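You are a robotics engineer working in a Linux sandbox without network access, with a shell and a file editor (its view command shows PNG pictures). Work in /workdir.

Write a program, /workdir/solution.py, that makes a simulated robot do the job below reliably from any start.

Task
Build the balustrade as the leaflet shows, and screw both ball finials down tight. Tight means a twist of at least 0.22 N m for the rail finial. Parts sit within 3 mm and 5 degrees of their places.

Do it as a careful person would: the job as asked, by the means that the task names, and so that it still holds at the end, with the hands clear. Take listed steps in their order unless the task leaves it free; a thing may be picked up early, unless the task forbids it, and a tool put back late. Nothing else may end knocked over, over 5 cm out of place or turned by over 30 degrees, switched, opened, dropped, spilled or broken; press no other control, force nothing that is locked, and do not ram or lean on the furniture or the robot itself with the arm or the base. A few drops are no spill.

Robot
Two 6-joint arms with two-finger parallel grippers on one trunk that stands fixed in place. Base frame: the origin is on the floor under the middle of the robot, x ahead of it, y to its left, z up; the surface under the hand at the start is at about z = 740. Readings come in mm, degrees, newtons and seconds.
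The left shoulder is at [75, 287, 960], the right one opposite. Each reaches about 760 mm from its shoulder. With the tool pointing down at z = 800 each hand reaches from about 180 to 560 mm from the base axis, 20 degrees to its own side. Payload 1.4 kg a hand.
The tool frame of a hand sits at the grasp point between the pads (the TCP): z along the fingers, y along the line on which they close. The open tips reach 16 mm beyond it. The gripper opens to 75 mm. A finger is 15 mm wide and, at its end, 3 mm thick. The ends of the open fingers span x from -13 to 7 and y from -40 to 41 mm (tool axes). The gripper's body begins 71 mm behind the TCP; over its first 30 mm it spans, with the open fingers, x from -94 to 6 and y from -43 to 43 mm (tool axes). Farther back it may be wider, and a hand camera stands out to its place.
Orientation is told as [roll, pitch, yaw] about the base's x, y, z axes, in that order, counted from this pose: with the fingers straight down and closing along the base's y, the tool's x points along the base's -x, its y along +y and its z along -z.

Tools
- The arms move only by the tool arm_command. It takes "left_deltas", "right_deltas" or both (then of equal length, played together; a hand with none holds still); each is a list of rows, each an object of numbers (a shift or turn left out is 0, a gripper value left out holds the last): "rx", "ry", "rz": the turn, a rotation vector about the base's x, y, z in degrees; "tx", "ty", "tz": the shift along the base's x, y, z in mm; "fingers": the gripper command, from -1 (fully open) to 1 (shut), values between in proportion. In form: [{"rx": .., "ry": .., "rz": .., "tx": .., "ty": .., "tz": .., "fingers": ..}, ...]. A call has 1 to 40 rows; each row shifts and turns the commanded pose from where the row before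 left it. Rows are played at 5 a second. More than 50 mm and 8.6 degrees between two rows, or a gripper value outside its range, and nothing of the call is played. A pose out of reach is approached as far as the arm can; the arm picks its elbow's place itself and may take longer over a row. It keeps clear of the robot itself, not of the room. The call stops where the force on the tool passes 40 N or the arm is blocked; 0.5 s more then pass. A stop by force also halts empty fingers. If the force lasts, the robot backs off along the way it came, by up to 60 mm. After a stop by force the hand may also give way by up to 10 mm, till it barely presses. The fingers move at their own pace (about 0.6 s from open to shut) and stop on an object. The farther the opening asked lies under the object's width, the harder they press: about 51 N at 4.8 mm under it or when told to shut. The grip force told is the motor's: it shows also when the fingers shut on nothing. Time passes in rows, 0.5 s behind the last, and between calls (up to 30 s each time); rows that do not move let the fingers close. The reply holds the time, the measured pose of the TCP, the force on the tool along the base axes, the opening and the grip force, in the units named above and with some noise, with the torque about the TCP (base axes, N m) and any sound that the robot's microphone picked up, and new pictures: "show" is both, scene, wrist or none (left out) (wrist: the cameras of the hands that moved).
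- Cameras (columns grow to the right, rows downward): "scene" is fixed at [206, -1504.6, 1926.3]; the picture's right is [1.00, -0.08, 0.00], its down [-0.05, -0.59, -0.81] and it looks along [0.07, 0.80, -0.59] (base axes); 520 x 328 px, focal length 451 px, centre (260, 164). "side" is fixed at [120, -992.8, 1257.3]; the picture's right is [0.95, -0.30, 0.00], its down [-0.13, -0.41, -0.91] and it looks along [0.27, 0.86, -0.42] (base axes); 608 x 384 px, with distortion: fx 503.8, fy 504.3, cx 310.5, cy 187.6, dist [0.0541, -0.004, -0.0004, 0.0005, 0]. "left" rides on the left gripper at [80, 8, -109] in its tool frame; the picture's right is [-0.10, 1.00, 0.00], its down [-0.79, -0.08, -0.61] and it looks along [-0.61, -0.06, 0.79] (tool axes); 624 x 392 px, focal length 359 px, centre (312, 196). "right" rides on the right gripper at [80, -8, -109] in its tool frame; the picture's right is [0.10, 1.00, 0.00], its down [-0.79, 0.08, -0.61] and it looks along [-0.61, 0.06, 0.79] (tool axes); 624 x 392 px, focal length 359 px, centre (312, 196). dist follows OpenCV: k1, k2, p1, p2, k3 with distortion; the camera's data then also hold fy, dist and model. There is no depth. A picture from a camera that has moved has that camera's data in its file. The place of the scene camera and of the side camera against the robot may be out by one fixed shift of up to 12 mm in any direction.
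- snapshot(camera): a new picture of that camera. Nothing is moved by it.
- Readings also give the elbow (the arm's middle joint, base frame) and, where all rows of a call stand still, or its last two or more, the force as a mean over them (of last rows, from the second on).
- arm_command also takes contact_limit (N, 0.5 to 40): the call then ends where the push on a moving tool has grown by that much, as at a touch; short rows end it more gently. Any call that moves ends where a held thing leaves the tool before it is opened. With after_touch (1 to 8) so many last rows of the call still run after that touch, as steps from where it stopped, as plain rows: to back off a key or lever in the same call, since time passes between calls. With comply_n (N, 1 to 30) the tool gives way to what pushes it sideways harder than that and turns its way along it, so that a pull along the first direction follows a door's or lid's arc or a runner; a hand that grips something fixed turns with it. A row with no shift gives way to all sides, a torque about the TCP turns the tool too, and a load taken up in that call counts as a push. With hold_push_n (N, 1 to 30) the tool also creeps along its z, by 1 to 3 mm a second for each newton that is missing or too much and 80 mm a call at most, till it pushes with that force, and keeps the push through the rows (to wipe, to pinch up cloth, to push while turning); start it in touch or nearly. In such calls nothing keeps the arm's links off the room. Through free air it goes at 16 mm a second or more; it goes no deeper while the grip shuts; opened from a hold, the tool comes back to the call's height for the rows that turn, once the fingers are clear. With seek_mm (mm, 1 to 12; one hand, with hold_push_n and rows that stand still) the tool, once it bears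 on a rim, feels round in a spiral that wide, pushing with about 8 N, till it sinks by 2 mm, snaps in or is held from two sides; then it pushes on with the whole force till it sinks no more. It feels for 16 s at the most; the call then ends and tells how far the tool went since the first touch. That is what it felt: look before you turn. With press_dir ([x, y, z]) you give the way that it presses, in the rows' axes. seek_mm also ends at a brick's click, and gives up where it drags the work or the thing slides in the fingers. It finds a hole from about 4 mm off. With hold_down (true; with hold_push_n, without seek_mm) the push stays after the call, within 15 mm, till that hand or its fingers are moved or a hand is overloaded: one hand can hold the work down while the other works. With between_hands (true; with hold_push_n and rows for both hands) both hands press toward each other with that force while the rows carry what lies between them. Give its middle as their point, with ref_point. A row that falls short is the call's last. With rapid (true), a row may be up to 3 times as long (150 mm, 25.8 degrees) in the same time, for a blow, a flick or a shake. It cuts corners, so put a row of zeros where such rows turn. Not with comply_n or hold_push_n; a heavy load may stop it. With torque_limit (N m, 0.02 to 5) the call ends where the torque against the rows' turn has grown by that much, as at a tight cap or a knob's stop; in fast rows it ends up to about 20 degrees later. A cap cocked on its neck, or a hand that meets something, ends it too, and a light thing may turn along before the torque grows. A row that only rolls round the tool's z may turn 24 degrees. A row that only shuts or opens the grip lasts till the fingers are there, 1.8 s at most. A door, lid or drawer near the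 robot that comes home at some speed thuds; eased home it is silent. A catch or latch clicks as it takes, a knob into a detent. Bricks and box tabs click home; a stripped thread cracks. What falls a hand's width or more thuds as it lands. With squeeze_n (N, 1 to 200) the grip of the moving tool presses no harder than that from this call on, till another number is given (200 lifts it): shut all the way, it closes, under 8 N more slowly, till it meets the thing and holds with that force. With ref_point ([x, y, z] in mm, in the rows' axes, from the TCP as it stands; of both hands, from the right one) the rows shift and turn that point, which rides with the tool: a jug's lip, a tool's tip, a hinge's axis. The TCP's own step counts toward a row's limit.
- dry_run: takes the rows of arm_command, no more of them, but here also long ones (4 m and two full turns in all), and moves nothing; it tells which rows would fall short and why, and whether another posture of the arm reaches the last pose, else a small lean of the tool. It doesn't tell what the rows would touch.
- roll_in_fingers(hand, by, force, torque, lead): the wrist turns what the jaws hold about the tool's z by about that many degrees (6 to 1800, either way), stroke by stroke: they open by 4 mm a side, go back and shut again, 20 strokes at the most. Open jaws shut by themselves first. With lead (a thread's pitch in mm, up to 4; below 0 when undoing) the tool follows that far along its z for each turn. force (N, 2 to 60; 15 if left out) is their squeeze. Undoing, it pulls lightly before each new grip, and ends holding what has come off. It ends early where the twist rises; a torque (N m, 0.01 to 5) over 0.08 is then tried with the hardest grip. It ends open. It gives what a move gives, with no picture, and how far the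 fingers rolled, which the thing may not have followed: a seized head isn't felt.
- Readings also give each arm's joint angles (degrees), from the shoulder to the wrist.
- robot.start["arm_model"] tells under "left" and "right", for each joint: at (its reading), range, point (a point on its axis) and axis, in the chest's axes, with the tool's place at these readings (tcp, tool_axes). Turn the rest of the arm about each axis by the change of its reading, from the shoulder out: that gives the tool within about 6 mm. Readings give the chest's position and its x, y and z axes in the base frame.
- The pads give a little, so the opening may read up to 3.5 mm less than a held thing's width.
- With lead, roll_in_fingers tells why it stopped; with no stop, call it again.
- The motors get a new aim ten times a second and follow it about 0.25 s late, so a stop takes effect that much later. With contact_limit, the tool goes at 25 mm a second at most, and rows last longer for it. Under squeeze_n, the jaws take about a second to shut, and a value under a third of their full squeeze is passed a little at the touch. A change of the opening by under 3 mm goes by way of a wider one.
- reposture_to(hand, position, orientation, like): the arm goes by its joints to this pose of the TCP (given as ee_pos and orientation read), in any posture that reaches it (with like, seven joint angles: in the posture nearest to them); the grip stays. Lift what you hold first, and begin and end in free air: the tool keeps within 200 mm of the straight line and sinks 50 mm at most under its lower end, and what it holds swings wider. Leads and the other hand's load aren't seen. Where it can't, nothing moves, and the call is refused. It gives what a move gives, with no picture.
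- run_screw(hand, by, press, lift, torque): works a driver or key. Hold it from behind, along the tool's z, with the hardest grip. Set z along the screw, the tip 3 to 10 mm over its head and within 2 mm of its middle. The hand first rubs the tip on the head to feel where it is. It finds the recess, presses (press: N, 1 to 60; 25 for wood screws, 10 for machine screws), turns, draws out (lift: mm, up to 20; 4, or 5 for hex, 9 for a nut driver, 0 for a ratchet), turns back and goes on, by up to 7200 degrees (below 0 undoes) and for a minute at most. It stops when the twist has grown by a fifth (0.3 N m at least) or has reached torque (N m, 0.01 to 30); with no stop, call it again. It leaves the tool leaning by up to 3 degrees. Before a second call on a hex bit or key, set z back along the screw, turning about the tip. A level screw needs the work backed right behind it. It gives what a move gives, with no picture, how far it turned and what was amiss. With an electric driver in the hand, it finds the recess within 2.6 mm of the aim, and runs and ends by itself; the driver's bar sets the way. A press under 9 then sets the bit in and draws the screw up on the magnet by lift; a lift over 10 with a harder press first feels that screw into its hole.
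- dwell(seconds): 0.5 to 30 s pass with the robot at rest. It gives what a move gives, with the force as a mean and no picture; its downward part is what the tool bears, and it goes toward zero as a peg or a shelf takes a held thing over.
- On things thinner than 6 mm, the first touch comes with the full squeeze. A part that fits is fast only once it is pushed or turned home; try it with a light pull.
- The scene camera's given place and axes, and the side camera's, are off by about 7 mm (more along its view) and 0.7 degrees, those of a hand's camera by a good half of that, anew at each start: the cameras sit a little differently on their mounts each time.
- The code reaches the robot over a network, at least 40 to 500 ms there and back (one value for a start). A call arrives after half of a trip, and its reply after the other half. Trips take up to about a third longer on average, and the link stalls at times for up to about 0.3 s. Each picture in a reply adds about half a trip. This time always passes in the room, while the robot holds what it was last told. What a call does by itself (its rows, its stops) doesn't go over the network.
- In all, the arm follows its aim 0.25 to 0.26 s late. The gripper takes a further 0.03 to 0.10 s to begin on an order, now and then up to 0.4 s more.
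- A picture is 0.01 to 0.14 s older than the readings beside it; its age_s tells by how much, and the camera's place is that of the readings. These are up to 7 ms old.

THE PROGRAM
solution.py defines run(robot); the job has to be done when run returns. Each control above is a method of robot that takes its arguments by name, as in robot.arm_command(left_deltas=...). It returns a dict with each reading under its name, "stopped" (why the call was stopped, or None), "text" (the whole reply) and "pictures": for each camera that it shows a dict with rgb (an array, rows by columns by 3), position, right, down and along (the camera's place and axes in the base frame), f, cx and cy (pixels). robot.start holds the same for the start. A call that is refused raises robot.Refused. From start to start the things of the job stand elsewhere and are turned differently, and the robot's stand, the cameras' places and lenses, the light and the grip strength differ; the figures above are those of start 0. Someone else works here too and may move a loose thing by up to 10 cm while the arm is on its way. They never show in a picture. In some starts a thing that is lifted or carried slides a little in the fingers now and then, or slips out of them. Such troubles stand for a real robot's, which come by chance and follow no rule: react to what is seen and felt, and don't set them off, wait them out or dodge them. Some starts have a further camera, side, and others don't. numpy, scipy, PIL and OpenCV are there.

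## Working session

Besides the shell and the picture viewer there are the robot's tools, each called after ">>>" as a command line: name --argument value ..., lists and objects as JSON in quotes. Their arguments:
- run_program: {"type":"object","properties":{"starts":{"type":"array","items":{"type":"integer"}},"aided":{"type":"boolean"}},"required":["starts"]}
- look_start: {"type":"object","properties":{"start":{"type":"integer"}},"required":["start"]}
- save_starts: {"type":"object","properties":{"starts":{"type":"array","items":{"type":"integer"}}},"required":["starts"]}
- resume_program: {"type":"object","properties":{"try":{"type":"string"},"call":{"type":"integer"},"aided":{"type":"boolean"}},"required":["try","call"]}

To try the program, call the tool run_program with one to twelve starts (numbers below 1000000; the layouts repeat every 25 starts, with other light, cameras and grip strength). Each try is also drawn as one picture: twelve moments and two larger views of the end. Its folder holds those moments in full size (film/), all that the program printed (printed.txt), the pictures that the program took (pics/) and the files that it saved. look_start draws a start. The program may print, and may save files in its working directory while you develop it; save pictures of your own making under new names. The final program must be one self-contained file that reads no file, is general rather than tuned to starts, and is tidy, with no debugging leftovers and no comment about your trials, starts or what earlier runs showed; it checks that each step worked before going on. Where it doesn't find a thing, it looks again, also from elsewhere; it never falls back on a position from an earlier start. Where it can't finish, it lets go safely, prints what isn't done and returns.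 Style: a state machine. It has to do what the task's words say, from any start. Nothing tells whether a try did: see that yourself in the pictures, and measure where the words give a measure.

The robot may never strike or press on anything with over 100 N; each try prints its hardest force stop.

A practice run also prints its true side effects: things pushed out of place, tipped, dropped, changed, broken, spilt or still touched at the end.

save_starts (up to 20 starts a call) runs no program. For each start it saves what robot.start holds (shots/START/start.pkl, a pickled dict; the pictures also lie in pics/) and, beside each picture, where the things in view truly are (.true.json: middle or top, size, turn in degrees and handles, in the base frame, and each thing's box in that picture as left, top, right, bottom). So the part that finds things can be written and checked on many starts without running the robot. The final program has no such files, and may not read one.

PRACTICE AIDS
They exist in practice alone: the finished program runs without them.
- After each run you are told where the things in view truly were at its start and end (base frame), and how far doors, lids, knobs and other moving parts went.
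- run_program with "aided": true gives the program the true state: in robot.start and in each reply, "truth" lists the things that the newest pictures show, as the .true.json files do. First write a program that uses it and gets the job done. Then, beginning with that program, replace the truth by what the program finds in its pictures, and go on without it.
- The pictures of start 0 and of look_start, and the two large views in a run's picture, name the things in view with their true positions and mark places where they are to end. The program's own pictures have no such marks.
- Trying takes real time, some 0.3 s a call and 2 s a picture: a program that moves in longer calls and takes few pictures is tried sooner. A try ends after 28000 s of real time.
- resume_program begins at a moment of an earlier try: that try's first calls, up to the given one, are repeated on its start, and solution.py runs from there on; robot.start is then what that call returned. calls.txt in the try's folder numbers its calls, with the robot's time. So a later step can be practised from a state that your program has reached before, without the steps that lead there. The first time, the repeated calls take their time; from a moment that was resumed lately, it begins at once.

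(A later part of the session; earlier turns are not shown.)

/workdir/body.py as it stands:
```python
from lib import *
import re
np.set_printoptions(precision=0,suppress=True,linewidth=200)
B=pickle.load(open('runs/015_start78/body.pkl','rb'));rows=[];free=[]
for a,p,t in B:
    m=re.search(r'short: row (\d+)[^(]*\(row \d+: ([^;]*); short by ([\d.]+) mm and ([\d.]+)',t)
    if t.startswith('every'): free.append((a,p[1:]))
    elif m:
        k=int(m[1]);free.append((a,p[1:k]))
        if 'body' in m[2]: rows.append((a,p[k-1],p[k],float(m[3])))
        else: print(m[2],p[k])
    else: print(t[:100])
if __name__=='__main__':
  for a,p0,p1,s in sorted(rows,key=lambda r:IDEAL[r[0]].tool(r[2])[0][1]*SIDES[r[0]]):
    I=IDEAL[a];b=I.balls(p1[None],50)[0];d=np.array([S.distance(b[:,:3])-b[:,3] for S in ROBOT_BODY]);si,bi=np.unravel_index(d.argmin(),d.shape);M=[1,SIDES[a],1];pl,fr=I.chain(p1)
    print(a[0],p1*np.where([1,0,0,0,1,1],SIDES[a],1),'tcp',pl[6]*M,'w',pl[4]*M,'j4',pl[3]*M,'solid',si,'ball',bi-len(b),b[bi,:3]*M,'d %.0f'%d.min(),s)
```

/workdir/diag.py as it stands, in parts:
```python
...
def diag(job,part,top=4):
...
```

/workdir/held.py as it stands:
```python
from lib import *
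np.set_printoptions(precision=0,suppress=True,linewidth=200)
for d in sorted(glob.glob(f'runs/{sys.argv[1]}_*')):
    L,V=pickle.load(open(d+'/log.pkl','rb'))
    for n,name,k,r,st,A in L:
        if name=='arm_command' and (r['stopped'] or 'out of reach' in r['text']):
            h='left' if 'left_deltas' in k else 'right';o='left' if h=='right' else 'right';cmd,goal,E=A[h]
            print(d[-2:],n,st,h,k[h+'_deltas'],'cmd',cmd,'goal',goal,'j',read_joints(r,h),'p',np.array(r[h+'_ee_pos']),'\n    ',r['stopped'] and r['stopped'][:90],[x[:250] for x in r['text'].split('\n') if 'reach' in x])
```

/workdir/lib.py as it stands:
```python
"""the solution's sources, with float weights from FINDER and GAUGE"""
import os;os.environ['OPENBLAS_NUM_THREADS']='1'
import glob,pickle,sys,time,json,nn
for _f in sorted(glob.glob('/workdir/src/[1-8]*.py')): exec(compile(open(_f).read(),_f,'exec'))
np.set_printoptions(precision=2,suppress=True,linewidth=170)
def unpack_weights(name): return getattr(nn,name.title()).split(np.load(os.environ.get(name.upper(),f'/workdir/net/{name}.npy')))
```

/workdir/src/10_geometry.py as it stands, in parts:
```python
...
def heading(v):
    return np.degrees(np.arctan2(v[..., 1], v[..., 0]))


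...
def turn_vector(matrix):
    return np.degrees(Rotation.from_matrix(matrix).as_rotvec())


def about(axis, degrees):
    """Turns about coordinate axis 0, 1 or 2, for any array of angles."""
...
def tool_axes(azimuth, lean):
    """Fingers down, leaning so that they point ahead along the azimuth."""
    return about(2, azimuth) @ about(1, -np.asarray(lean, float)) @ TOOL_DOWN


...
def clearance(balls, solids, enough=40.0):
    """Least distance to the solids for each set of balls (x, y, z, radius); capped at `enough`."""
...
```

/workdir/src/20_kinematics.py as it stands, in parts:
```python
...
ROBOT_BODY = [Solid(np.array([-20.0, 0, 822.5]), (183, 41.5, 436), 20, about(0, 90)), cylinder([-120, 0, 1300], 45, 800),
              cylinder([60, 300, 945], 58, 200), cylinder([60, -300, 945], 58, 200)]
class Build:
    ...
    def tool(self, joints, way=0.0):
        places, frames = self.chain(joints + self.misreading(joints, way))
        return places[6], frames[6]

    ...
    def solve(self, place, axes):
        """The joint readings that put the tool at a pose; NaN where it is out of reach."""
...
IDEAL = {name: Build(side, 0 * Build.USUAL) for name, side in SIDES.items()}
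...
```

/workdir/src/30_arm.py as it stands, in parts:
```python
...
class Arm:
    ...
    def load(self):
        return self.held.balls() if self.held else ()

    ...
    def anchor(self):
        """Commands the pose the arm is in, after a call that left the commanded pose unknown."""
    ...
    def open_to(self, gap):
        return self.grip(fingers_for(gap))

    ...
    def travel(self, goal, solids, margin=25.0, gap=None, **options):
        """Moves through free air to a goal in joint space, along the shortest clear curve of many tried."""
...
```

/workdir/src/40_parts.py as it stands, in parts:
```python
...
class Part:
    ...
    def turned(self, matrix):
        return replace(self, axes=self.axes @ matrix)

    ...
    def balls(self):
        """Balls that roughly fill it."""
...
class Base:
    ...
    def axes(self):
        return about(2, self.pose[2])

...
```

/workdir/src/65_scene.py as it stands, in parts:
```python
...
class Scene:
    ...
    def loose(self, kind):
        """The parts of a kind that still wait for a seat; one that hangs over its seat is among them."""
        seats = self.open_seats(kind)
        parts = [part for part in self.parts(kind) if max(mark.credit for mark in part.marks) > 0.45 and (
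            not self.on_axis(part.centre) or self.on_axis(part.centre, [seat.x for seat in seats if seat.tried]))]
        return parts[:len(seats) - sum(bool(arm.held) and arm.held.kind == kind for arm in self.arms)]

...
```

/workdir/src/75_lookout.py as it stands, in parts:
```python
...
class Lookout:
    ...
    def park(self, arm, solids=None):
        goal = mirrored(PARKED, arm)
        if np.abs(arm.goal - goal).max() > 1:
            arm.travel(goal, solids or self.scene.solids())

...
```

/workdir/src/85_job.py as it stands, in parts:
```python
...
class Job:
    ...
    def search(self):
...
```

```bash
cd /workdir && cat src/85_job* && cat diag.py && cat fake.py | head -150
```

```text
# ---------------------------------------------------------------- the state machine

class State(Enum):
    SURVEY = auto()
    TAKE_STOCK = auto()
    SEARCH = auto()
    PLACE_BASE = auto()
    CHOOSE = auto()
    PICK = auto()
    SET_DOWN = auto()
    FIT = auto()
    CHECK = auto()
    TIGHTEN = auto()
    RECOVER = auto()
    FINISH = auto()
    DONE = auto()


class Job:
    """Each state is the method of its name, and returns the next state."""

    PATIENCE = 60       # changes of state allowed between two finished seats
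    MOST_PULLS = 14

    def __init__(self, robot):
        self.robot, self.arms = robot, [Arm(robot, name) for name in SIDES]
        self.arms[0].other, self.arms[1].other = self.arms[1], self.arms[0]
        self.scene = Scene(self.arms)
        self.planner, self.towing, self.lookout = Planner(self.scene), Towing(self.scene), Lookout(self.scene)
        self.hands = Hands(self.scene, self.planner, self.lookout)
        self.state, self.patience = State.SURVEY, self.PATIENCE
        self.seat = self.move = self.inspected = None
        self.hint = np.array([350.0, 0, TABLE_Z])       # where to begin looking for what is missing
        self.searches = self.pulls = self.attempts = 0

    def advance(self):
        try:
            self.state = getattr(self, self.state.name.lower())()
        except (Trouble, self.robot.Refused) as trouble:
            print(f"Trouble: {trouble}.")
            self.state = State.RECOVER
        self.patience -= 1
        if self.patience < 0 and self.state is not State.DONE:
            self.state = State.FINISH

    def survey(self):
        for arm in self.arms:
            arm.anchor()
        self.lookout.survey()
        return State.TAKE_STOCK

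    def take_stock(self):
        scene = self.scene
        if not scene.base:
            return State.SEARCH
        for seat in scene.open_seats():
            if seat.tried and seat.kind != "finial" and self.sits(scene.occupant(seat), seat):
                self.fill(seat)
        self.seat = next((seat for seat in scene.seats if seat.kind == "finial" and seat.filled and not seat.tight), None)
        if self.seat:
            return State.TIGHTEN
        if not scene.open_seats():
            return State.FINISH
        if not scene.loose(scene.next_seat().kind) or (scene.missing() and self.searches < 6):
            return State.SEARCH
        awkward = self.towing.awkwardness(scene.base.pose[None])[0] > 0
        return State.PLACE_BASE if awkward and self.pulls < self.MOST_PULLS else State.CHOOSE

    def search(self):
        self.searches += 1
        self.patience += 1.5
        if not self.lookout.search(self.hint):
            self.scene.floor.searched[:] = False
            self.patience -= 20
        self.scene.fit_furniture()
        return State.TAKE_STOCK

    def place_base(self):
        self.pulls += 1
        self.hands.look_at_base(1)
        pull, blockers = self.towing.next_pull()
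        self.patience = self.PATIENCE
        if blockers:
            self.move = self.planner.removal(blockers[0], self.scene.base.footing())
            return State.PICK
        if not pull:
            return State.CHOOSE
        self.hands.tow(*pull)
        return State.TAKE_STOCK

    def choose(self):
        """Takes a close look at the next part, and then plans its move."""
        scene = self.scene
        self.seat = scene.next_seat()
        inspected, self.inspected = self.inspected, None
        for part in scene.loose(self.seat.kind):
            if part.marks == inspected:
                self.move = self.planner.route(part, self.seat)
                return State.PICK
        part, before = self.planner.part_for(self.seat), scene.chart.pictures
        for mark in part.marks:
            if mark in scene.chart.marks:
                self.lookout.inspect(scene.chart.value(mark))
        for mark in part.marks:
            mark.credit -= 1.0 * (mark.seen <= before)
        if min(mark.seen for mark in part.marks) > before:
            self.inspected = part.marks
        else:
            self.lose_track(part.centre)
        if part.kind == "rail":
            scene.fit_furniture()
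        return State.TAKE_STOCK

    def pick(self):
        self.attempts = 0
        self.hands.pick(self.move)
        return State.SET_DOWN if self.move.rest else State.FIT

    def set_down(self):
        self.hands.set_down(self.move)
        return State.TAKE_STOCK

    def fit(self):
        self.attempts += 1
        way = self.planner.way_in(self.move.arm, self.seat)
        if way is None or self.attempts > 5:
            self.move.arm.shunned.append(self.move.arm.build.solve(*hand_pose(self.move.part, self.move.grip)))
            return State.SET_DOWN
        return State.CHECK if self.hands.fit(self.move.arm, self.seat, *way, helped=self.attempts > 1) else State.FIT

    def sits(self, part, seat, higher=0.0):
        return bool(part) and min(mark.seen for mark in part.marks) >= 0 and -4 < part.centre[2] - TABLE_Z - seat.z < 4 + higher

    def look_at(self, seat):
        """The part that is seen on a seat's line, if any is in three tries."""
        scene, before = self.scene, self.scene.chart.pictures
        for _ in range(3):
            for _, point, _ in scene.base.seated(seat).landmarks()[:1 + (seat.kind == "rail")]:
                self.lookout.inspect(point, 35, across=scene.base.axes[:, 0])
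            part = scene.occupant(seat)
            if part and min(mark.seen for mark in part.marks) > before:
                return part

    def fill(self, seat):
        seat.filled, self.patience = True, self.PATIENCE
        print(f"Step {seat.step}: the {seat.kind} is in place.")

    def check(self):
        """A part that was felt to go in counts as seated, unless it is seen to hang higher."""
        part = self.look_at(self.seat)
        if part and not self.sits(part, self.seat, (THREAD_LENGTH + 2) * (self.seat.kind == "finial")):
            raise Trouble(f"the {self.seat.kind} is not down in its seat")
        self.fill(self.seat)
        return State.TAKE_STOCK

    def tighten(self):
        part = self.scene.occupant(self.seat) or self.look_at(self.seat)
        if not part:
            self.seat.filled = False
            raise Trouble("the finial is not on its stud")
        tight = self.hands.tighten(self.seat, part)
        part = self.look_at(self.seat)
        if not tight or (part and not self.sits(part, self.seat)):
            raise Trouble("the finial is not tight yet")
        self.seat.tight, self.patience = True, self.PATIENCE
        return State.TAKE_STOCK

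    def lose_track(self, place):
        self.hint, self.searches = place, 0
        self.scene.floor.searched[:] = False

    def recover(self):
        self.inspected = None
        for arm in self.arms:
            lost = arm.held and not width_fits(arm.held.kind, arm.grip(SHUT))
            if lost:
                self.lose_track(arm.pose()[0])
                self.scene.let_go(arm)
            self.hands.withdraw(arm)
            if lost:
                self.lookout.inspect(self.hint * FLAT + (TABLE_Z + 50) * UP, 50, (260, 330))
        if any(arm.held for arm in self.arms):
            return State.SET_DOWN if self.move.rest else State.FIT
        return State.TAKE_STOCK

    def finish(self):
        for arm in self.arms:
            with suppress(Trouble, self.robot.Refused):
                self.hands.withdraw(arm)
                if arm.held:
                    self.hands.set_down(self.move)
                self.lookout.park(arm)
        for seat in self.scene.seats:
            if not seat.filled or (seat.kind == "finial" and not seat.tight):
                print(f"Not done: step {seat.step}, the {seat.kind} is not {'tight' if seat.filled else 'in place'}.")
        return State.DONE


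def run(robot):
    job = Job(robot)
    while job.state is not State.DONE:
        job.advance()
import fake,__main__;from fake import *
for k,v in list(vars(fake).items()):
    if k[:2]!='__': setattr(__main__,k,v)
def diag(job,part,top=4):
    S=job.scene;g=Grips.all_for(part.kind);turns=about(2,np.arange(0,360,180 if part.kind=='rail' else 10));lean=np.degrees(np.arctan2(-g.axes[:,0,2],-g.axes[:,2,2])).round()
    axes=((part.axes@turns)[:,None]@inverse(g.axes));pl=part.centre-apply(axes,g.centres);idx=np.indices(axes.shape[:2]).reshape(2,-1);axes=axes.reshape(-1,3,3);pl=pl.reshape(-1,3);out=[]
    for arm in job.arms:
        j=arm.build.solve(pl,axes);r=joint_room(j);ok=np.flatnonzero((r>0)&(axes[:,2,2]<-.25));
        if not len(ok): continue
        b=arm.build.balls(j[ok],opening(part.kind));C=np.c_[r[ok]-4,clearance(b,S.floors())+1.8-3,clearance(b,S.things(part.marks))-3,arm.room_from_robot(j[ok],b,opening(part.kind))-3]
        for i in np.argsort(-C.min(1))[:top]: out.append((C[i].min(),arm.name,lean[idx[1][ok[i]]],g.centres[idx[1][ok[i]]].round(),C[i].round(1),j[ok[i]].round()))
    for o in sorted(out,key=lambda o:-o[0])[:top]: print('  ',*o[1:])
if __name__=='__main__':
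  F,job=pickle.load(open('/tmp/j15.pkl','rb'));part=job.scene.loose('rail')[0]
  for sl in(0,10,-10,20,-20,30,-30): print(sl);diag(job,part.turned(about(0,sl)),2)
  F,job=pickle.load(open('/tmp/j14.pkl','rb'));part=job.scene.loose('bead')[0];diag(job,part)
  for az in(0,45,90,135):
    for sl in(20,-20): print(az,sl);diag(job,part.turned(about(2,az)@about(0,sl)),1)
"""fake.py layouts... : the whole job on a toy robot with synthetic sightings"""
from lib import *
import label,copy,traceback
from scene import PROF
import lib;G=lib.__dict__;VERB=int(os.environ.get('V',0))
class Fake:
    class Refused(Exception): pass
    def __init__(s,n,seed=0):
        f=glob.glob(f'/workdir/lab/*_start{n%25}.an')[0];d=pickle.load(open(f,'rb'));s.Fu=label.static_world(d,n)[0];s.rng=np.random.default_rng(n)
        s.T=copy.deepcopy(pickle.load(open(f[:-2]+'fix','rb'))['things'][-1]);s.start=pickle.load(open(f'/workdir/shots/{n%25}/start.pkl','rb'))
        s.E=np.array(d['E']);s.B={h:Build(SIDES[h],np.r_[e,np.zeros(6)]) for h,e in zip(SIDES,s.E)}
        s.j={h:read_joints(s.start,h) for h in SIDES};s.cmd={h:s.j[h].copy() for h in SIDES};s.gap={h:75. for h in SIDES};s.held={h:None for h in SIDES};s.t=0;s.pics=0;s.notes=[];s.mz=0;s.worst={}
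        for t in s.T:
            if 'axes' not in t: t['axes']=turn_onto(t['axis'])
        s.base=next(t for t in s.T if t['kind']=='base');s.b0=s.base['centre'].copy()
        s.furn=[x for k,v in s.Fu.items() if k!='bench' for x in furniture({'left':'board','right':'board'}.get(k,k),v+(about(2,v[2])@[-5,0,0] if k=='leaflet' else 0))]
        s.slip=float(os.environ.get('SLIP',0))
    def bp(s): return Base(np.r_[s.base['centre'][:2],heading(s.base['axes'][:,0])])
    def pose(s,h): return s.B[h].tool(s.j[h],np.clip((s.cmd[h]-s.j[h])/.5,-1,1))
    def reply(s,stopped=None):
        r=dict(stopped=stopped,text='',clock=s.t)
        for h,g in SIDES.items():
            a=s.j[h];r.update({h+'_joint angles':[-g*a[0],a[1],0,a[2]+90,a[3]+90,g*a[4]+90,g*a[5]],h+'_ee_pos':IDEAL[h].tool(a)[0],h+'_finger_gap':s.gap[h],h+'_moment':[0,0,s.mz],h+'_ft_force':[0,0,0]})
        return r
    def reposture_to(s,hand,**k): s.cmd[hand]=s.j[hand].copy();s.t+=1;return s.reply()
    def fingers(s,h,f):
        gap=(1-f)/2*75;p,A=s.pose(h);H=s.held[h]
        if H and gap>s.gap[h]+1:
            t=H[0];s.held[h]=None
            if t['kind']!='base' and not H[3]: s.land(t)
        elif H: return
        elif gap<s.gap[h]-1:
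            for t in s.T:
                if t['kind']=='base':
                    for e in(-1,1):
                        q=s.bp().point(125*e,0)
                        if norm((q-p)[:2])<8 and p[2]<900 and gap<24: s.held[h]=(t,e,None,0);s.gap[h]=23;return
                    continue
                P=Part(t['kind'],t['centre'],t['axes'])
                if P.solid().distance(p+np.outer([0,6,12],A[:,2])).min()<0 and gap<2*P.shape.radius:
                    c=(t['centre']-p)@A
                    if abs(c[1])>3: s.notes.append(f"off grip {t['kind']} {c.round(1)}")
                    a=A.T@t['axes'];a=turn_onto(EY*np.sign(a[1,1]),a[:,1])@a if t['kind']=='rail' else turn_onto(unit(a[:,2]*[1,0,1]),a[:,2])@a
                    s.held[h]=(t,c*[1,0,1],a,'turns' in t);s.gap[h]=2*P.shape.radius-1.5;return
        s.gap[h]=gap
    def land(s,t,scatter=0):
        k=t['kind'];B=s.bp();sh=SHAPES[k]
        for seat in leaflet_seats():
            e=(t['centre']-B.point(seat.x,seat.z))
            if seat.kind==k and norm(e[:2])<8 and e[2]+seat.z<seat.entry and angle_between(t['axes'][:,2]*(np.sign(t['axes'][2,2]) if sh.reversible else 1),UP)<10:
                s.notes.append(f'{k}:{norm(e[:2]):.1f}/{e[2]:.0f}');t['centre']=B.point(seat.x,seat.z+7*(k=='finial'));t['axes']=B.axes.copy();t['axis']=UP;t['seated']=1
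                if k=='finial': t['turns']=0
                return
        if scatter: t['centre']=t['centre']+np.r_[s.rng.normal(0,30,2),0];t['axes']=about(2,s.rng.uniform(0,360))@about(1,0 if k=='rail' else 90 if k=='rod' else s.rng.choice([0,180]) if k in('cover','collar') else s.rng.choice([0,90,90,180]))
        z=755 if any(f.distance(np.r_[t['centre'][:2],750])<0 for f in s.furn) else 740;up=abs(t['axes'][2,2])>.7
        up=up or k=='cover';a=np.radians(sh.lying[0])
        t['axes']=turn_onto(UP*np.sign(t['axes'][2,2]) if up else unit(t['axes'][:,2]*FLAT)*np.sin(a)+np.cos(a)*UP,t['axes'][:,2])@t['axes'];t['axis']=t['axes'][:,2];z+=sh.height/2 if up else sh.lying[1]
        s.notes.append(f"({'LOST' if scatter else 'rest'} {k} {'up' if up else 'lying'} {t['centre'][2]-z:.0f})");t['centre']=np.r_[t['centre'][:2],z]
    def arm_command(s,show='none',**k):
        h='left' if 'left_deltas' in k else 'right';s.mz=0;stop=None;J=[]
        for r in k[h+'_deltas']:
            d=np.array([r[x] for x in('tx','ty','tz')]);w=[r[x] for x in('rx','ry','rz')];assert norm(d)<=50 and norm(w)<=8.6,(d,w)
            if 'fingers' in r: s.fingers(h,r['fingers'])
            p0,A0=s.pose(h);p,A=IDEAL[h].tool(s.cmd[h]);s.cmd[h]=c=IDEAL[h].solve(p+d,turn(w)@A);assert np.isfinite(c).all()
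            b=IDEAL[h].burden(c);c=c-SAG[0]-SAG[1]*b-(IDEAL[h].jacobian(c)[2]*SHAPES[s.held[h][0]['kind']].weight/STIFFNESS if s.held[h] and s.held[h][0]['kind']=='rail' else 0);f=FRICTION[0]+FRICTION[1]*abs(b);s.j[h]=np.clip(s.j[h],c-f,c+f);s.t+=.2;p,A=s.pose(h);H=s.held[h];J.append(s.j[h])
            if H and H[0]['kind']=='base':
                q=towed(s.bp().pose,H[1],(p-p0)[:2]);s.base['centre'][:2]=q[:2];s.base['axes']=about(2,q[2])
            elif H and H[3]:
                t=H[0];t['turns']-=turn_vector(A@A0.T)[2]/360;t['centre'][2]=963+max(0,7-1.25*t['turns']);s.mz=.5*(t['turns']>5.6)
            elif H:
                t=H[0];t['centre'],t['axes']=p+A@H[1],A@H[2];t['axis']=t['axes'][:,2]
                if norm(d)>15 and s.rng.random()<s.slip: s.held[h]=None;s.gap[h]=0;s.land(t,1);stop='the held thing left the tool';break
        H=s.held[h];S=[TABLE]+s.furn+s.bp().footing()+s.bp().posts()+[Part(t['kind'],t['centre'],t['axes']).solid() for t in s.T if t['kind']!='base' and not(H and H[0] is t)]
        c=clearance(s.B[h].balls(np.array(J),s.gap[h]+4*bool(H)),S).min()
        if c<-1.5 and not(H and H[0]['kind']=='base'): s.notes.append(f'!TOUCH {s.job.state.name} {c:.0f}')
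        s.t+=.8;r=s.reply(stop)
        if show!='none': s.pics+=1;s.t+=.5;r['pictures']={h:dict(rgb=np.zeros((392,624,3),'B'),f=359.4)};o='left' if h=='right' else 'right';s.shots=getattr(s,'shots',[])+[(r['pictures'][h]['rgb'],dict(h=h,oj=s.j[o],ogap=s.gap[o],gap=s.gap[h]),s.B[h].camera(s.j[h],np.clip((s.cmd[h]-s.j[h])/.5,-1,1)),copy.deepcopy(s.T))];s.shots=s.shots[-20:]
        return r
def fake_read(self,view,up,expected=()):
    t0=time.process_time();_,v,(c,R),T=next(x for x in F.shots if x[0] is view.rgb);ids,M=label.render(v,c,R,F.E,F.Fu,T);area=np.bincount(ids.ravel(),minlength=128)[32:32+len(M)];ids=ids[::2,::2]
    view.surfaces=np.dstack([(ids==0)|(ids>127)|(ids==label.ANY)]+[ids==k for k in range(1,6)]+[(ids>5)&(ids<9)]).astype('f');out=[]
    for m,a in zip(M,area):
        k=label.CL[int(m[0])];p=m[1:4].astype(float);dist=norm(p);size=SPANS[k]/dist*180
        if view.shows(p,0) and size>4.5 and a>size**2*(.3 if k in('tip','stud') else .6): out.append(Sighting(k,unit(p+F.rng.normal(0,.3,3)),dist*np.exp(F.rng.normal(0,.015)),.02,unit(m[4:7]+F.rng.normal(0,.03,3)),.9,.9))
    F.render+=time.process_time()-t0;return out
Eye.read=fake_read
if __name__=='__main__':
  for n in map(int,sys.argv[1:]):
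    F=Fake(n);F.render=0;G['RANDOM']=np.random.default_rng(n);t0=time.process_time();job=F.job=Job(F);G['print']=lambda *a,**k:F.notes.append('['+a[0][9:]+']') if a[0].startswith('Tro') else 0;import builtins;P=builtins.print
    try:
        while job.state is not State.DONE:
            st=job.state;t1=time.process_time()-F.render;k=len(F.notes);job.advance()
            if st in(State.SEARCH,State.PLACE_BASE): F.notes.append(st.name[0])
            if st is State.CHOOSE and job.state is State.PICK: m=job.move;F.notes.append('%s%d'%(m.arm.name[0].upper(),round(np.degrees(np.arctan2(-m.grip.axes[0,2],-m.grip.axes[2,2])))))
            if sum(x[0]=='[' for x in F.notes)>int(os.environ.get('MAXT',2)): break
            if VERB: P('%5.0f'%F.t,st.name,'cpu %.1f'%(time.process_time()-F.render-t1),*F.notes[k:],flush=True)
    except Exception: traceback.print_exc()
    F.notes=[x for x in F.notes if not(':' in x and '[' not in x and float(x.split(':')[1].split('/')[0])<1.6 and abs(int(x.split('/')[1]))<20)]
    if os.environ.get('DUMP'): F.shots=0;pickle.dump((F,job),open('/tmp/job.pkl','wb'))
    P(n,'seated',sum('seated' in t for t in F.T),'t %.0f pics %d cpu %.0f'%(F.t,F.pics,time.process_time()-t0-F.render),'base',(F.base['centre']-F.b0)[:2].round(),*F.notes,flush=True)
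```

```bash
cd /workdir && cat > /tmp/d1.py <<'E'
import sys;sys.path.insert(0,'/workdir')
from diag import *
F,job=pickle.load(open('/tmp/j15.pkl','rb'));part=job.scene.loose('rail')[0]
print(part.centre.round(),heading(part.axes[:,0]),F.Fu)
for sl in(0,15,20,25): print(sl);diag(job,part.turned(about(0,sl)),2)
E
python3 /tmp/d1.py; ls shots/15 shots/15/pics
```

```text
[206. -96. 771.] 85.84527707341532 {'holder': array([410., 215.,   0.]), 'left': array([299.87, 214.02,   0.35]), 'right': array([ 300.77, -394.11,    0.1 ]), 'rest': array([199.45, -91.45,  -3.98]), 'leaflet': array([ 540.45, -432.32,    8.77]), 'bench': array([300.32, -90.05,   0.  ])}
0
   left 25.0 [ 5.  0. 15.] [ 61.   16.1  37.  -31.5] [-69.  32.  20. -79. -13. -23.]
   left 30.0 [ 5.  0. 14.] [ 55.1  16.   37.  -31.9] [-68.  29.  26. -87. -16. -23.]
15
   right 10.0 [ 4.  0. 15.] [ 41.6  10.1  37.  -11.6] [ 52.  19.  39. -62.  15.  35.]
   right 5.0 [ 3.  0. 15.] [ 46.   10.3  37.  -11.6] [ 54.  23.  35. -57.  13.  35.]
20
   right 5.0 [ 3.  0. 15.] [46.9  7.9 37.  -5.9] [ 51.  26.  32. -53.  17.  38.]
   right 10.0 [ 4.  0. 15.] [45.   7.8 37.  -5.9] [ 49.  23.  36. -58.  19.  38.]
25
   right 20.0 [ 4.  0. 15.] [40.2  5.2 32.2 -1.9] [ 43.  21.  41. -63.  29.  42.]
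   right 15.0 [ 4.  0. 15.] [44.3  5.3 35.4 -1.9] [ 45.  24.  37. -58.  26.  41.]
shots/15:
pics
start.pkl

shots/15/pics:
000_left.json
000_left.png
000_left.true.json
000_right.json
000_right.png
000_right.true.json
000_scene.json
000_scene.png
000_scene.true.json
000_side.json
000_side.png
000_side.true.json
```

View /workdir/shots/15/pics/000_side.png

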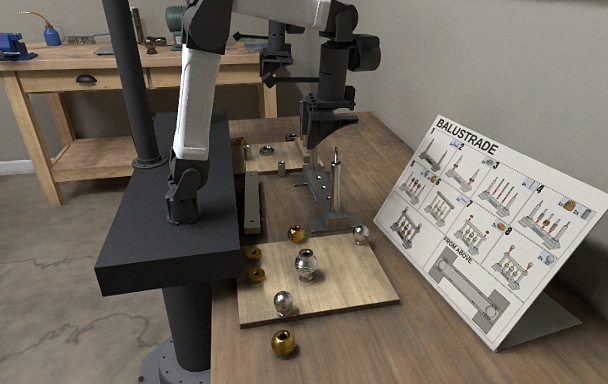

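```bash
cd /workdir && cat devrun.py build.py x2.py lib.py; ls *.py; grep -l dry_run *.py old/* 2>/dev/null
```

```text
import pickle,os,time,gzip,glob,traceback,builtins
np.set_printoptions(precision=1,suppress=True,linewidth=170)
SETUP=None;EXP=None;START=int(os.getcwd().split('start')[-1]) if 'start' in os.getcwd() else 0;MAXT=6;TMAX=4000;UNTIL=99
NAMES={'cover':'cover','rod':'plain','sleeve':'sleeve','cup':'cup','urn':'urn','bead':'bead','rail':'top rail','collar':'collar','finial':'rail finial','base':'base'}
LOG=[]
def say(*a): LOG.append(' '.join(str(x) for x in a))
class Rec:
    def __init__(s,robot): s.r=robot;s.start=s.last=robot.start;s.Refused=robot.Refused;s.log=[];s.n=0;s.views=[];s.job=None
    def __getattr__(s,n):
        def f(**k):
            s.n+=1;r=getattr(s.r,n)(**k);q={a:b for a,b in r.items() if a!='pictures'};q['wall']=time.time()
            s.log.append((s.n,n,{a:(len(b) if 'deltas' in a else b) for a,b in k.items()},q,s.job and s.job.state.name,s.job and {a.name:(a.command.copy(),a.goal.copy(),a.build.errors) for a in s.job.arms}))
            if 'clock' in r: s.last=r
            return r
        return f
def true(kind,near):
    T=[t for t in REC.last.get('truth') or [] if NAMES[kind] in t['name']]
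    return min(T,key=lambda t:norm(np.subtract(t['centre'],near)),default=None)
def err(kind,p):
    t=true(kind,p);return p-t['centre'] if t and norm(p-t['centre'])<60 else np.full(3,np.nan)
def rel(kind,seat,scene):
    t,b=true(kind,scene.base.point(seat.x,seat.top)),true('base',scene.base.point(0,100))
    if not(t and b): return ''
    A=about(2,b['yaw']);A=A*np.sign(A[:,0]@scene.base.axes[:,0]);d=(np.subtract(t['centre'],b['centre'])@A)[:2]-[seat.x,0]
    return f"true {d.round(1)} z{t['centre'][2]-740:.0f} t{t['tilt']:.0f}" if norm(d)<50 else ''
def hook(cls,name,before=None,after=None):
    f=getattr(cls,name);static=isinstance(cls.__dict__[name],staticmethod)
    def g(*a,**k):
        if before: before(*a,**k)
        r=f(*a,**k)
        if after: after(r,*a,**k)
        return r
    setattr(cls,name,staticmethod(g) if static else g)
def on_picture(v,arm):
    o=arm.other;v.rec=dict(h=arm.name,j=v.joints,way=v.way,gap=arm.gap,oj=o.joints,oway=o.leaning(),ogap=o.gap,truth=REC.last.get('truth'),call=REC.n,focal=v.focal,state=REC.job.state.name,clock=REC.last['clock']);REC.views.append(v.rec)
def on_absorb(r,chart,view,S):
    sc=REC.job.scene
    view.rec.update(E=np.array([a.build.errors for a in chart.arms]),S=[(s.kind,s.ray,s.distance,s.blur,s.axis,s.sense,s.quality) for s in S],
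        marks=[(m.kind,m.carrier and m.carrier.name,chart.value(m),chart.place(m),m.axis(),m.credit,m.seen==chart.pictures,chart.sigma(m)) for m in chart.marks],
        held={a.name:(a.held.kind,a.held.centre,a.held.axes) for a in chart.arms if a.held},filled=[s.filled for s in sc.seats])
    del view.rec['S'][40:]
def on_load(r,hands,arm,*a):
    p,A=arm.pose();h=arm.held;say('load',h.centre,'e',err(h.kind,p+A@h.centre),'seen',[m.seen-hands.scene.chart.pictures if m.seen>=0 else 'no' for m in h.marks])
def on_entry(hands,arm,*a): say('entry',rel(arm.held.kind,REC.job.seat,REC.job.scene))
hook(Arm,'picture',after=on_picture);hook(Chart,'absorb',after=on_absorb);hook(Hands,'study_load',after=on_load);hook(Hands,'lower',on_entry)
hook(Hands,'start_thread',lambda arm,*a:on_entry(0,arm))
hook(Hands,'wiggle',lambda arm,place,axes,r:say('WIGGLE',r,'%.1f'%(arm.pose()[0][2]-place[2])))
hook(Hands,'pick',lambda s,m:say(m.part.kind,m.arm.name[0].upper()+'%d'%round(np.degrees(np.arctan2(-m.grip.axes[0,2],-m.grip.axes[2,2]))),m.part.centre.round(),'t%d'%m.part.tilt,'REST' if m.rest else ''))
hook(Scene,'take_up',lambda s,arm,part:say('e',err(part.kind,part.centre),'gap',arm.gap))
hook(Hands,'fit',lambda s,arm,seat,t,drop,helped:say('x%d'%seat.x,'drop%d'%drop))
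hook(Hands,'release',lambda s,arm,*a:say('rel',rel(arm.held.kind,REC.job.seat,s.scene) if REC.job.state is State.FIT else ''))
hook(Hands,'tow',lambda s,arm,ax,end,pull:say('tow',arm.name,end,pull.round(),s.scene.base.pose,'->',towed(s.scene.base.pose,end,pull)),lambda r,s,*a:say('now',s.scene.base.pose))
hook(Job,'look_at',after=lambda p,job,seat:say('look',p and '%.1f'%(p.centre[2]-740),rel(seat.kind,seat,job.scene)))
class Saver(pickle.Pickler):
    def persistent_id(s,o):
        if isinstance(o,type) and globals().get(o.__name__) is o and o.__module__==__name__: return ('c',o.__name__)
        if isinstance(o,State): return ('s',o.name)
        if isinstance(o,Rec): return ('r',)
        if isinstance(o,Eye): return ('e',)
        if isinstance(o,np.ndarray) and o.size>1e5 and o.dtype==np.float32: return ('a',o.shape,o.astype('f2').tobytes())
class Loader(pickle.Unpickler):
    def persistent_load(s,p): return globals()[p[1]] if p[0]=='c' else State[p[1]] if p[0]=='s' else REC if p[0]=='r' else Eye() if p[0]=='e' else np.frombuffer(p[2],'f2').reshape(p[1]).astype('f')
def run(robot):
    global REC,print
    REC=Rec(robot);print=say;troubles=0;t0=time.process_time()
    if robot.start['clock']>1:
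        f=sorted(glob.glob('/workdir/runs/*/ck_*_%.1f.gz'%robot.start['clock']))[-1];job=Loader(gzip.open(f)).load();REC.n=int(f.split('_')[-2])
    else: job=Job(REC)
    REC.job=job;progress=None
    if SETUP: SETUP(job)
    try:
        while job.state is not State.DONE:
            st=job.state;job.advance();troubles+=any(x.startswith('Trouble') for x in LOG)
            if st is State.SURVEY and EXP: EXP(job)
            if LOG or st is State.SEARCH: builtins.print('%d/%d'%(REC.last['clock'],REC.n),st.name,*LOG,file=open('dev.txt','a'));LOG.clear()
            if job.state is State.TAKE_STOCK and progress!=(progress:=([(s.filled,s.tight) for s in job.scene.seats],job.pulls)):
                with gzip.open('ck_%d_%.1f.gz'%(REC.n,REC.last['clock']),'wb',1) as f: Saver(f).dump(job)
                pickle.dump((REC.log,REC.views),open('log.pkl','wb'))
            if troubles>MAXT or REC.last['clock']>TMAX or min([s.step for s in job.scene.open_seats()],default=0)>UNTIL or os.path.exists('/workdir/STOP'): break
    except Exception: builtins.print(*LOG,traceback.format_exc(),file=open('dev.txt','a'))
    pickle.dump((REC.log,REC.views),open('log.pkl','wb'))
    builtins.print('filled',sum(s.filled+s.tight for s in job.scene.seats),'troubles',troubles,'cpu %d'%(time.process_time()-t0))
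"""build.py [dev [NAME=value ...]] : joins the sources and the packed weights into solution.py"""
import glob,sys,os,lzma,base64,struct,textwrap,numpy as np,nn
def packed(name):
    f=f'net/{name}.npy';Q=float(open(f'net/{name}.q').read());out=b''
    for k,(w,b) in getattr(nn,name.title()).split(np.load(f)).items():
        s=max(float(w.std()*Q*(.15 if k in('stem','out') else .5 if len(w)==1 else 1)),float(abs(w).max())/127)
        out+=struct.pack('<8s3Hf',k.ljust(8).encode(),*w.shape,s)+b.astype('<f4').tobytes()+np.round(w/s).astype('i1').tobytes()
    t=base64.b85encode(lzma.compress(out,filters=[dict(id=lzma.FILTER_LZMA2,preset=9,lc=0,lp=0,pb=0)])).decode()
    return '\n'.join(t[i:i+120] for i in range(0,len(t),120))
text=''.join(open(f).read() for f in sorted(glob.glob('src/[0-8]*.py')))
if len(sys.argv)>1: text+='\n\n'+open('devrun.py').read()+'\n'+'\n'.join(open(a).read() if a.endswith('.py') else a for a in sys.argv[2:])+'\n'
text+='\n\n# ---------------------------------------------------------------- the two nets\' weights (int8, lzma, base 85)\n\nWEIGHTS = {\n'+''.join(f'    "{n}": """\n{packed(n)}\n""",\n' for n in('finder','gauge'))+'}\n'
open('solution.py','w').write(text);print(len(text),'chars')
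ODD=8
def EXP(job):
    T={tuple(t['centre']):t for v in REC.views for t in v['truth'] or [] if t['tilt']>25 and not any(k in t['name'] for k in('plain','base'))}
    for p in T:
        for _ in range(ODD):
            with suppress(Trouble): job.lookout.inspect(np.array(p,float),RANDOM.uniform(25,80),np.array([170,230])*RANDOM.uniform(.8,1.3),np.r_[unit_at(RANDOM.uniform(0,360)),0])
_follow=Arm.follow
def follow(arm,goals,*a,**k):
    if REC.last['clock']>TMAX+250: raise RuntimeError('time')
    try: r=_follow(arm,goals,*a,**k)
    except Stopped:
        r=next(q for _,n,_,q,*_ in REC.log[::-1] if n=='arm_command')
        if 'torque_limit' in k: twist(arm,r,'S:'+str(r['stopped'])[:30])
        raise
    if REC.job.state is State.TIGHTEN and k.get('rest')==2: twist(arm,r,'')
    if REC.job.state is State.PLACE_BASE and np.any(k.get('push',0)): say('F',k['push'][:2].round(),(arm.pose()[0]-arm.aimed_pose()[0]).round())
    return r
def twist(arm,r,note):
    t=true('finial',arm.pose()[0]);say('|%.2f'%r[arm.name+'_moment'][2],t and '%d %d'%(t['centre'][2]-740,t['yaw']),note,*[l for l in r['text'].split('\n') if 'heard' in l or 'crack' in l])
Arm.follow=follow
"""the solution's sources, with float weights from FINDER and GAUGE"""
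import os;os.environ['OPENBLAS_NUM_THREADS']='1'
import glob,pickle,sys,time,json,nn
for _f in sorted(glob.glob('/workdir/src/[1-8]*.py')): exec(compile(open(_f).read(),_f,'exec'))
np.set_printoptions(precision=2,suppress=True,linewidth=170)
def unpack_weights(name): return getattr(nn,name.title()).split(np.load(os.environ.get(name.upper(),f'/workdir/net/{name}.npy')))
body.py
body2.py
body3.py
body4.py
body5.py
body6.py
build.py
ck.py
crop.py
dbg.py
dev.py
devrun.py
diag.py
e4.py
e5.py
e6.py
e7.py
ed.py
ev.py
ev2.py
fake.py
fix.py
fr.py
furn.py
held.py
kin.py
lab2.py
label.py
lg.py
lib.py
mont.py
nn.py
off.py
oracle.py
pack.py
patch.py
prof.py
refit.py
rp.py
scene.py
show2.py
solution.py
sync.py
t.py
train.py
vw.py
wall.py
x1.py
x2.py
```

```bash
cd /workdir && cat body6.py; head -c 1500 body5.py; grep -l "dry_run" runs/*/calls.txt | head -3; python3 held.py 017 | head -20
```

```text
from body import *
from scipy.optimize import minimize
M=lambda a:np.array([1,SIDES[a],1,1])
def bl(a,p,g=0): return IDEAL[a].balls(p,g)*M(a)
F=np.concatenate([bl(a,p[-3:]) for a,p in free if len(p)]);H=np.concatenate([bl(a,p1[None]) for a,p0,p1,s in rows]);H0=np.concatenate([bl(a,p0[None]) for a,p0,p1,s in rows])
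def model(x): return [Solid(np.array([x[0]-200,0,(x[1]+x[2])/2]),(200,x[3],(x[2]-x[1])/2)),*[cylinder([60,300*s,x[5]-80],x[4],160) for s in(1,-1)]]
def f(x):
    m=model(x);return np.sum(np.maximum(clearance(H,m,100)-x[6],0)**1.5)+np.sum(np.maximum(x[6]-clearance(F,m,100),0)**1.5)
for x0 in([140,800,860,420,50,1020,20],[130,800,850,400,45,1000,30]):
    r=minimize(f,x0,method='Powell');print(r.x,r.fun);m=model(r.x)
    for nm,X in(('H',H),('H0',H0),('F',F)): print(nm,np.percentile(clearance(X,m,100),[0,5,25,50,75,95,100]))
for nm,X in(('H',H),('F',F)):
  for b in X:
    d=np.array([x.distance(b[:,:3])-b[:,3] for x in m]);si,bi=np.unravel_index(d.argmin(),d.shape)
    if (d.min()-r.x[6])*(1 if nm=='H' else -1)>6: print(nm,si,bi-len(b),b[bi],round(d.min()))
from body import *
S=Solid(np.array([-20.,0,830]),(160,420,30));C=[cylinder([60,300*s,930],50,180) for s in(1,-1)]
for a,p0,p1,s in rows:
    I=IDEAL[a];b=I.balls(p1[None],50)[0];d=np.array([x.distance(b[:,:3])-b[:,3] for x in [S]+C]);si,bi=np.unravel_index(d.argmin(),d.shape);M=[1,SIDES[a],1];pl,fr=I.chain(p1)
    if d.min()>17: print(a[0],p1*np.where([1,0,0,0,1,1],SIDES[a],1),'tcp',pl[6]*M,'w',pl[4]*M,'j4',pl[3]*M,'solid',si,'ball',bi-len(b),b[bi,:3]*M,'d %.0f'%d.min(),s)
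# other arm
L,V=pickle.load(open('runs/015_start78/log.pkl','rb'))
from scipy.spatial.distance import cdist
def apart(a,ja,jb,ga=50,gb=0):
    o='left' if a=='right' else 'right';A=IDEAL[a].balls(ja[None],ga)[0];Bb=IDEAL[o].balls(jb[None],gb)[0];D=cdist(A[:,:3],Bb[:,:3])-A[:,3,None]-Bb[:,3];i,j=np.unravel_index(D.argmin(),D.shape);return round(D.min()),i-len(A),j-len(A),A[i],Bb[j]
for a,p,t in B:
    m=re.search(r'short: row (\d+)[^(]*\(row \d+: ([^;]*); short by ([\d.]+) mm and ([\d.]+)',t)
    if m and 'other' in m[2]: print(a,apart(a,p[int(m[1])],PARKED*np.where([1,0,0,0,1,1],-SIDES[a],1)),IDEAL[a].tool(p[int(m[1])])[0])
for d in sorted(glob.glob(f'runs/01[45]_*')):
    L,V=pickle.load(open(d+'/log.pkl','rb'));m=[]
    for n,name,k,r,st,A in L:
        if name=='arm_command':
            h='left' if 'left_deltas' in k else 'right';o='left' if h=='right' else 'right';x=apart(h,read_joints(r,h),read_joints(r,o),r[h+'_finger_gap'],r[o+'_finger_gap'])
            if 'other arm' in r['text']: print(d,n,x,rearuns/004_start0/calls.txt
runs/004_start2/calls.txt
runs/015_start78/calls.txt
25 506 TIGHTEN left 25 cmd [-38.  22. -12. -19.  15.  78.] goal [-37.  21. -11. -20. -16. -77.] j [-37.  18.  -7. -30.   0.  -1.] p [374.  62. 984.] 
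     stopped in row 13 (left hand): the torque grew by the amount asked; the commanded pose is  []
25 511 TIGHTEN left 14 cmd [-38.  22. -12. -19.  15.  78.] goal [-37.  18.  -7. -28.  10.  48.] j [-38.  20. -10. -21.  14.  74.] p [374.  57. 980.] 
     stopped in row 5 (left hand): the torque grew by the amount asked; the commanded pose is n []
25 601 TIGHTEN right 23 cmd [ 17.  17.  -4. -19.  20.  70.] goal [ 23.  15.  -2. -20. -20. -74.] j [ 22.  16.  -2. -20. -16. -70.] p [ 393. -168.  972.] 
     stopped in row 22 (right hand): the torque grew by the amount asked; the commanded pose is []
25 606 TIGHTEN right 14 cmd [ 17.  17.  -3. -19.  20.  70.] goal [ 19.  11.   3. -30.  13.  40.] j [ 18.  15.  -2. -21.  19.  68.] p [ 394. -176.  971.] 
     stopped in row 4 (right hand): the torque grew by the amount asked; the commanded pose is  []
26 560 TIGHTEN left 23 cmd [-42.  38. -24. -19.  55.  78.] goal [-13.  36. -23. -20. -56. -83.] j [-31.   6.  26. -84.  12.   7.] p [459.  94. 961.] 
     stopped in row 11 (left hand): the torque grew by the amount asked; the commanded pose is  []
26 565 TIGHTEN left 14 cmd [-42.  38. -24. -19.  55.  78.] goal [-38.  16.  11. -66.  40.  35.] j [-41.  34. -18. -25.  53.  73.] p [464.  92. 964.] 
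     stopped in row 4 (left hand): the torque grew by the amount asked; the commanded pose is n []
26 673 TIGHTEN right 23 cmd [  8.  32. -20. -18.  40.  75.] goal [ 28.  30. -19. -19. -40. -79.] j [ 27.  22.  -6. -36. -34. -59.] p [ 471. -161.  970.] 
     stopped in row 20 (right hand): the torque grew by the amount asked; the commanded pose is []
26 678 TIGHTEN right 14 cmd [  8.  32. -20. -18.  40.  75.] goal [ 11.  17.   2. -47.  29.  40.] j [  9.  29. -16. -23.  38.  71.] p [ 469. -166.  967.] 
     stopped in row 4 (right hand): the torque grew by the amount asked; the commanded pose is  []
28 481 TIGHTEN right 23 cmd [ 15.  31. -19. -20.  41.  75.] goal [ 35.  29. -17. -21. -38. -80.] j [ 30.  14.   5. -52. -22. -36.] p [ 458. -113.  975.] 
     stopped in row 17 (right hand): the torque grew by the amount asked; the commanded pose is []
28 486 TIGHTEN right 14 cmd [ 15.  31. -19. -20.  41.  75.] goal [ 17.  16.   3. -48.  30.  39.] j [ 15.  27. -14. -25.  40.  69.] p [ 449. -117.  973.] 
     stopped in row 5 (right hand): the torque grew by the amount asked; the commanded pose is  []Exception ignored on flushing sys.stdout:
BrokenPipeError: [Errno 32] Broken pipe
```

```bash
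cd /workdir && cat > x3.py <<'E'
import re
def run(robot):
    job=Job(robot);out=[]
    for arm in job.arms: arm.anchor()
    for arm in job.arms: job.lookout.park(arm,UNSEEN)
    arm=job.arms[1];I=IDEAL['right']
    arm.travel(I.solve(np.array([280.,-96,1000]),tool_axes(90,10)),UNSEEN[1:],rest=1)
    for gap in (0,45,51,75):
        arm.open_to(gap)
        for slant in (0,10,15,20,25):
            for lean in (0,20,40):
                for z in (775,790):
                    p0,A0=I.tool(arm.command);A=about(1,slant)@tool_axes(86,lean);p=np.array([290.,-96,z])
                    rows=[dict(zip(("tx","ty","tz","rx","ry","rz"),np.r_[p-p0,turn_vector(A@A0.T)].tolist()))]+[dict(tx=-3.5)]*39
                    t=robot.dry_run(right_deltas=rows)['text'];m=re.search(r'short: row (\d+)',t)
                    if m:
                        x=290-3.5*(int(m[1])-1);j=I.solve(np.array([x,-96,z]),A)[None]
                        out.append((gap,slant,lean,z,x,j));print(gap,slant,lean,z,x,[round(clearance(I.balls(j,g),ROBOT_BODY)[0],1) for g in(0,gap,gap+28,75)],file=open('dev.txt','a'))
                    else: print(gap,slant,lean,z,t[:100],file=open('dev.txt','a'))
    print(t[:600]);pickle.dump(out,open('out.pkl','wb'))
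E
python3 build.py dev x3.py
```

```text
643062 chars
```

>>> run_program --starts '[15]' --aided true

```text
start 15: the program ran to its end; ended at 36 s after 129 calls; force stops 0; side effects: none; picture: runs/018_start15/film.png
truly, at the start (base frame, mm): balustrade base middle [400.0, -90.0, 844.0], turned -90.0 degrees; post foot cover middle [281.0, 239.0, 764.0], turned -119.0 degrees; post foot cover middle [391.0, 379.0, 749.0], turned 8.0 degrees; plain baluster middle [410.0, 275.0, 837.0], turned -90.0 degrees; plain baluster middle [410.0, 215.0, 837.0], turned -90.0 degrees; plain baluster middle [410.0, 155.0, 837.0], turned -90.0 degrees; baluster sleeve middle [215.0, 197.0, 778.0], turned -54.0 degrees; baluster cup middle [199.0, 362.0, 755.0], turned 50.0 degrees; baluster sleeve middle [310.0, 82.0, 763.0], turned -5.0 degrees; baluster bead middle [291.0, -282.0, 771.0], turned -46.0 degrees; baluster bead middle [219.0, -567.0, 756.0], turned 43.0 degrees; slim urn middle [288.0, -416.0, 786.0], turned -179.0 degrees; top rail middle [205.0, -95.0, 771.0], turned -94.0 degrees; finial collar middle [190.0, -325.0, 761.0], turned -90.0 degrees; finial collar middle [190.0, -395.0, 761.0], turned -90.0 degrees; rail finial middle [230.0, -501.0, 778.0], turned -97.0 degrees
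truly, at the end (base frame, mm): balustrade base middle [400.0, -90.0, 844.0], turned -90.0 degrees; post foot cover middle [281.0, 239.0, 764.0], turned -119.0 degrees; post foot cover middle [391.0, 379.0, 749.0], turned 8.0 degrees; plain baluster middle [410.0, 275.0, 837.0], turned -90.0 degrees; plain baluster middle [410.0, 215.0, 837.0], turned -90.0 degrees; plain baluster middle [410.0, 155.0, 837.0], turned -90.0 degrees; baluster sleeve middle [215.0, 197.0, 778.0], turned -54.0 degrees; baluster cup middle [199.0, 362.0, 755.0], turned 50.0 degrees; baluster sleeve middle [310.0, 82.0, 763.0], turned -5.0 degrees; baluster bead middle [291.0, -282.0, 771.0], turned -46.0 degrees; baluster bead middle [219.0, -567.0, 756.0], turned 43.0 degrees; slim urn middle [288.0, -416.0, 786.0], turned -179.0 degrees; top rail middle [205.0, -95.0, 771.0], turned -94.0 degrees; finial collar middle [190.0, -325.0, 761.0], turned -90.0 degrees; finial collar middle [190.0, -395.0, 761.0], turned -90.0 degrees; rail finial middle [230.0, -501.0, 778.0], turned -97.0 degrees
right hand would fall short: row 26, 27, 28, 29, 30, 31, 32, 33, 34, 35, 36, 37, 38, 39, 40 (row 26: the arm would meet the robot's body; short by 5.0 mm and 0.0 degrees; no clear posture reaches the last pose from here)
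```

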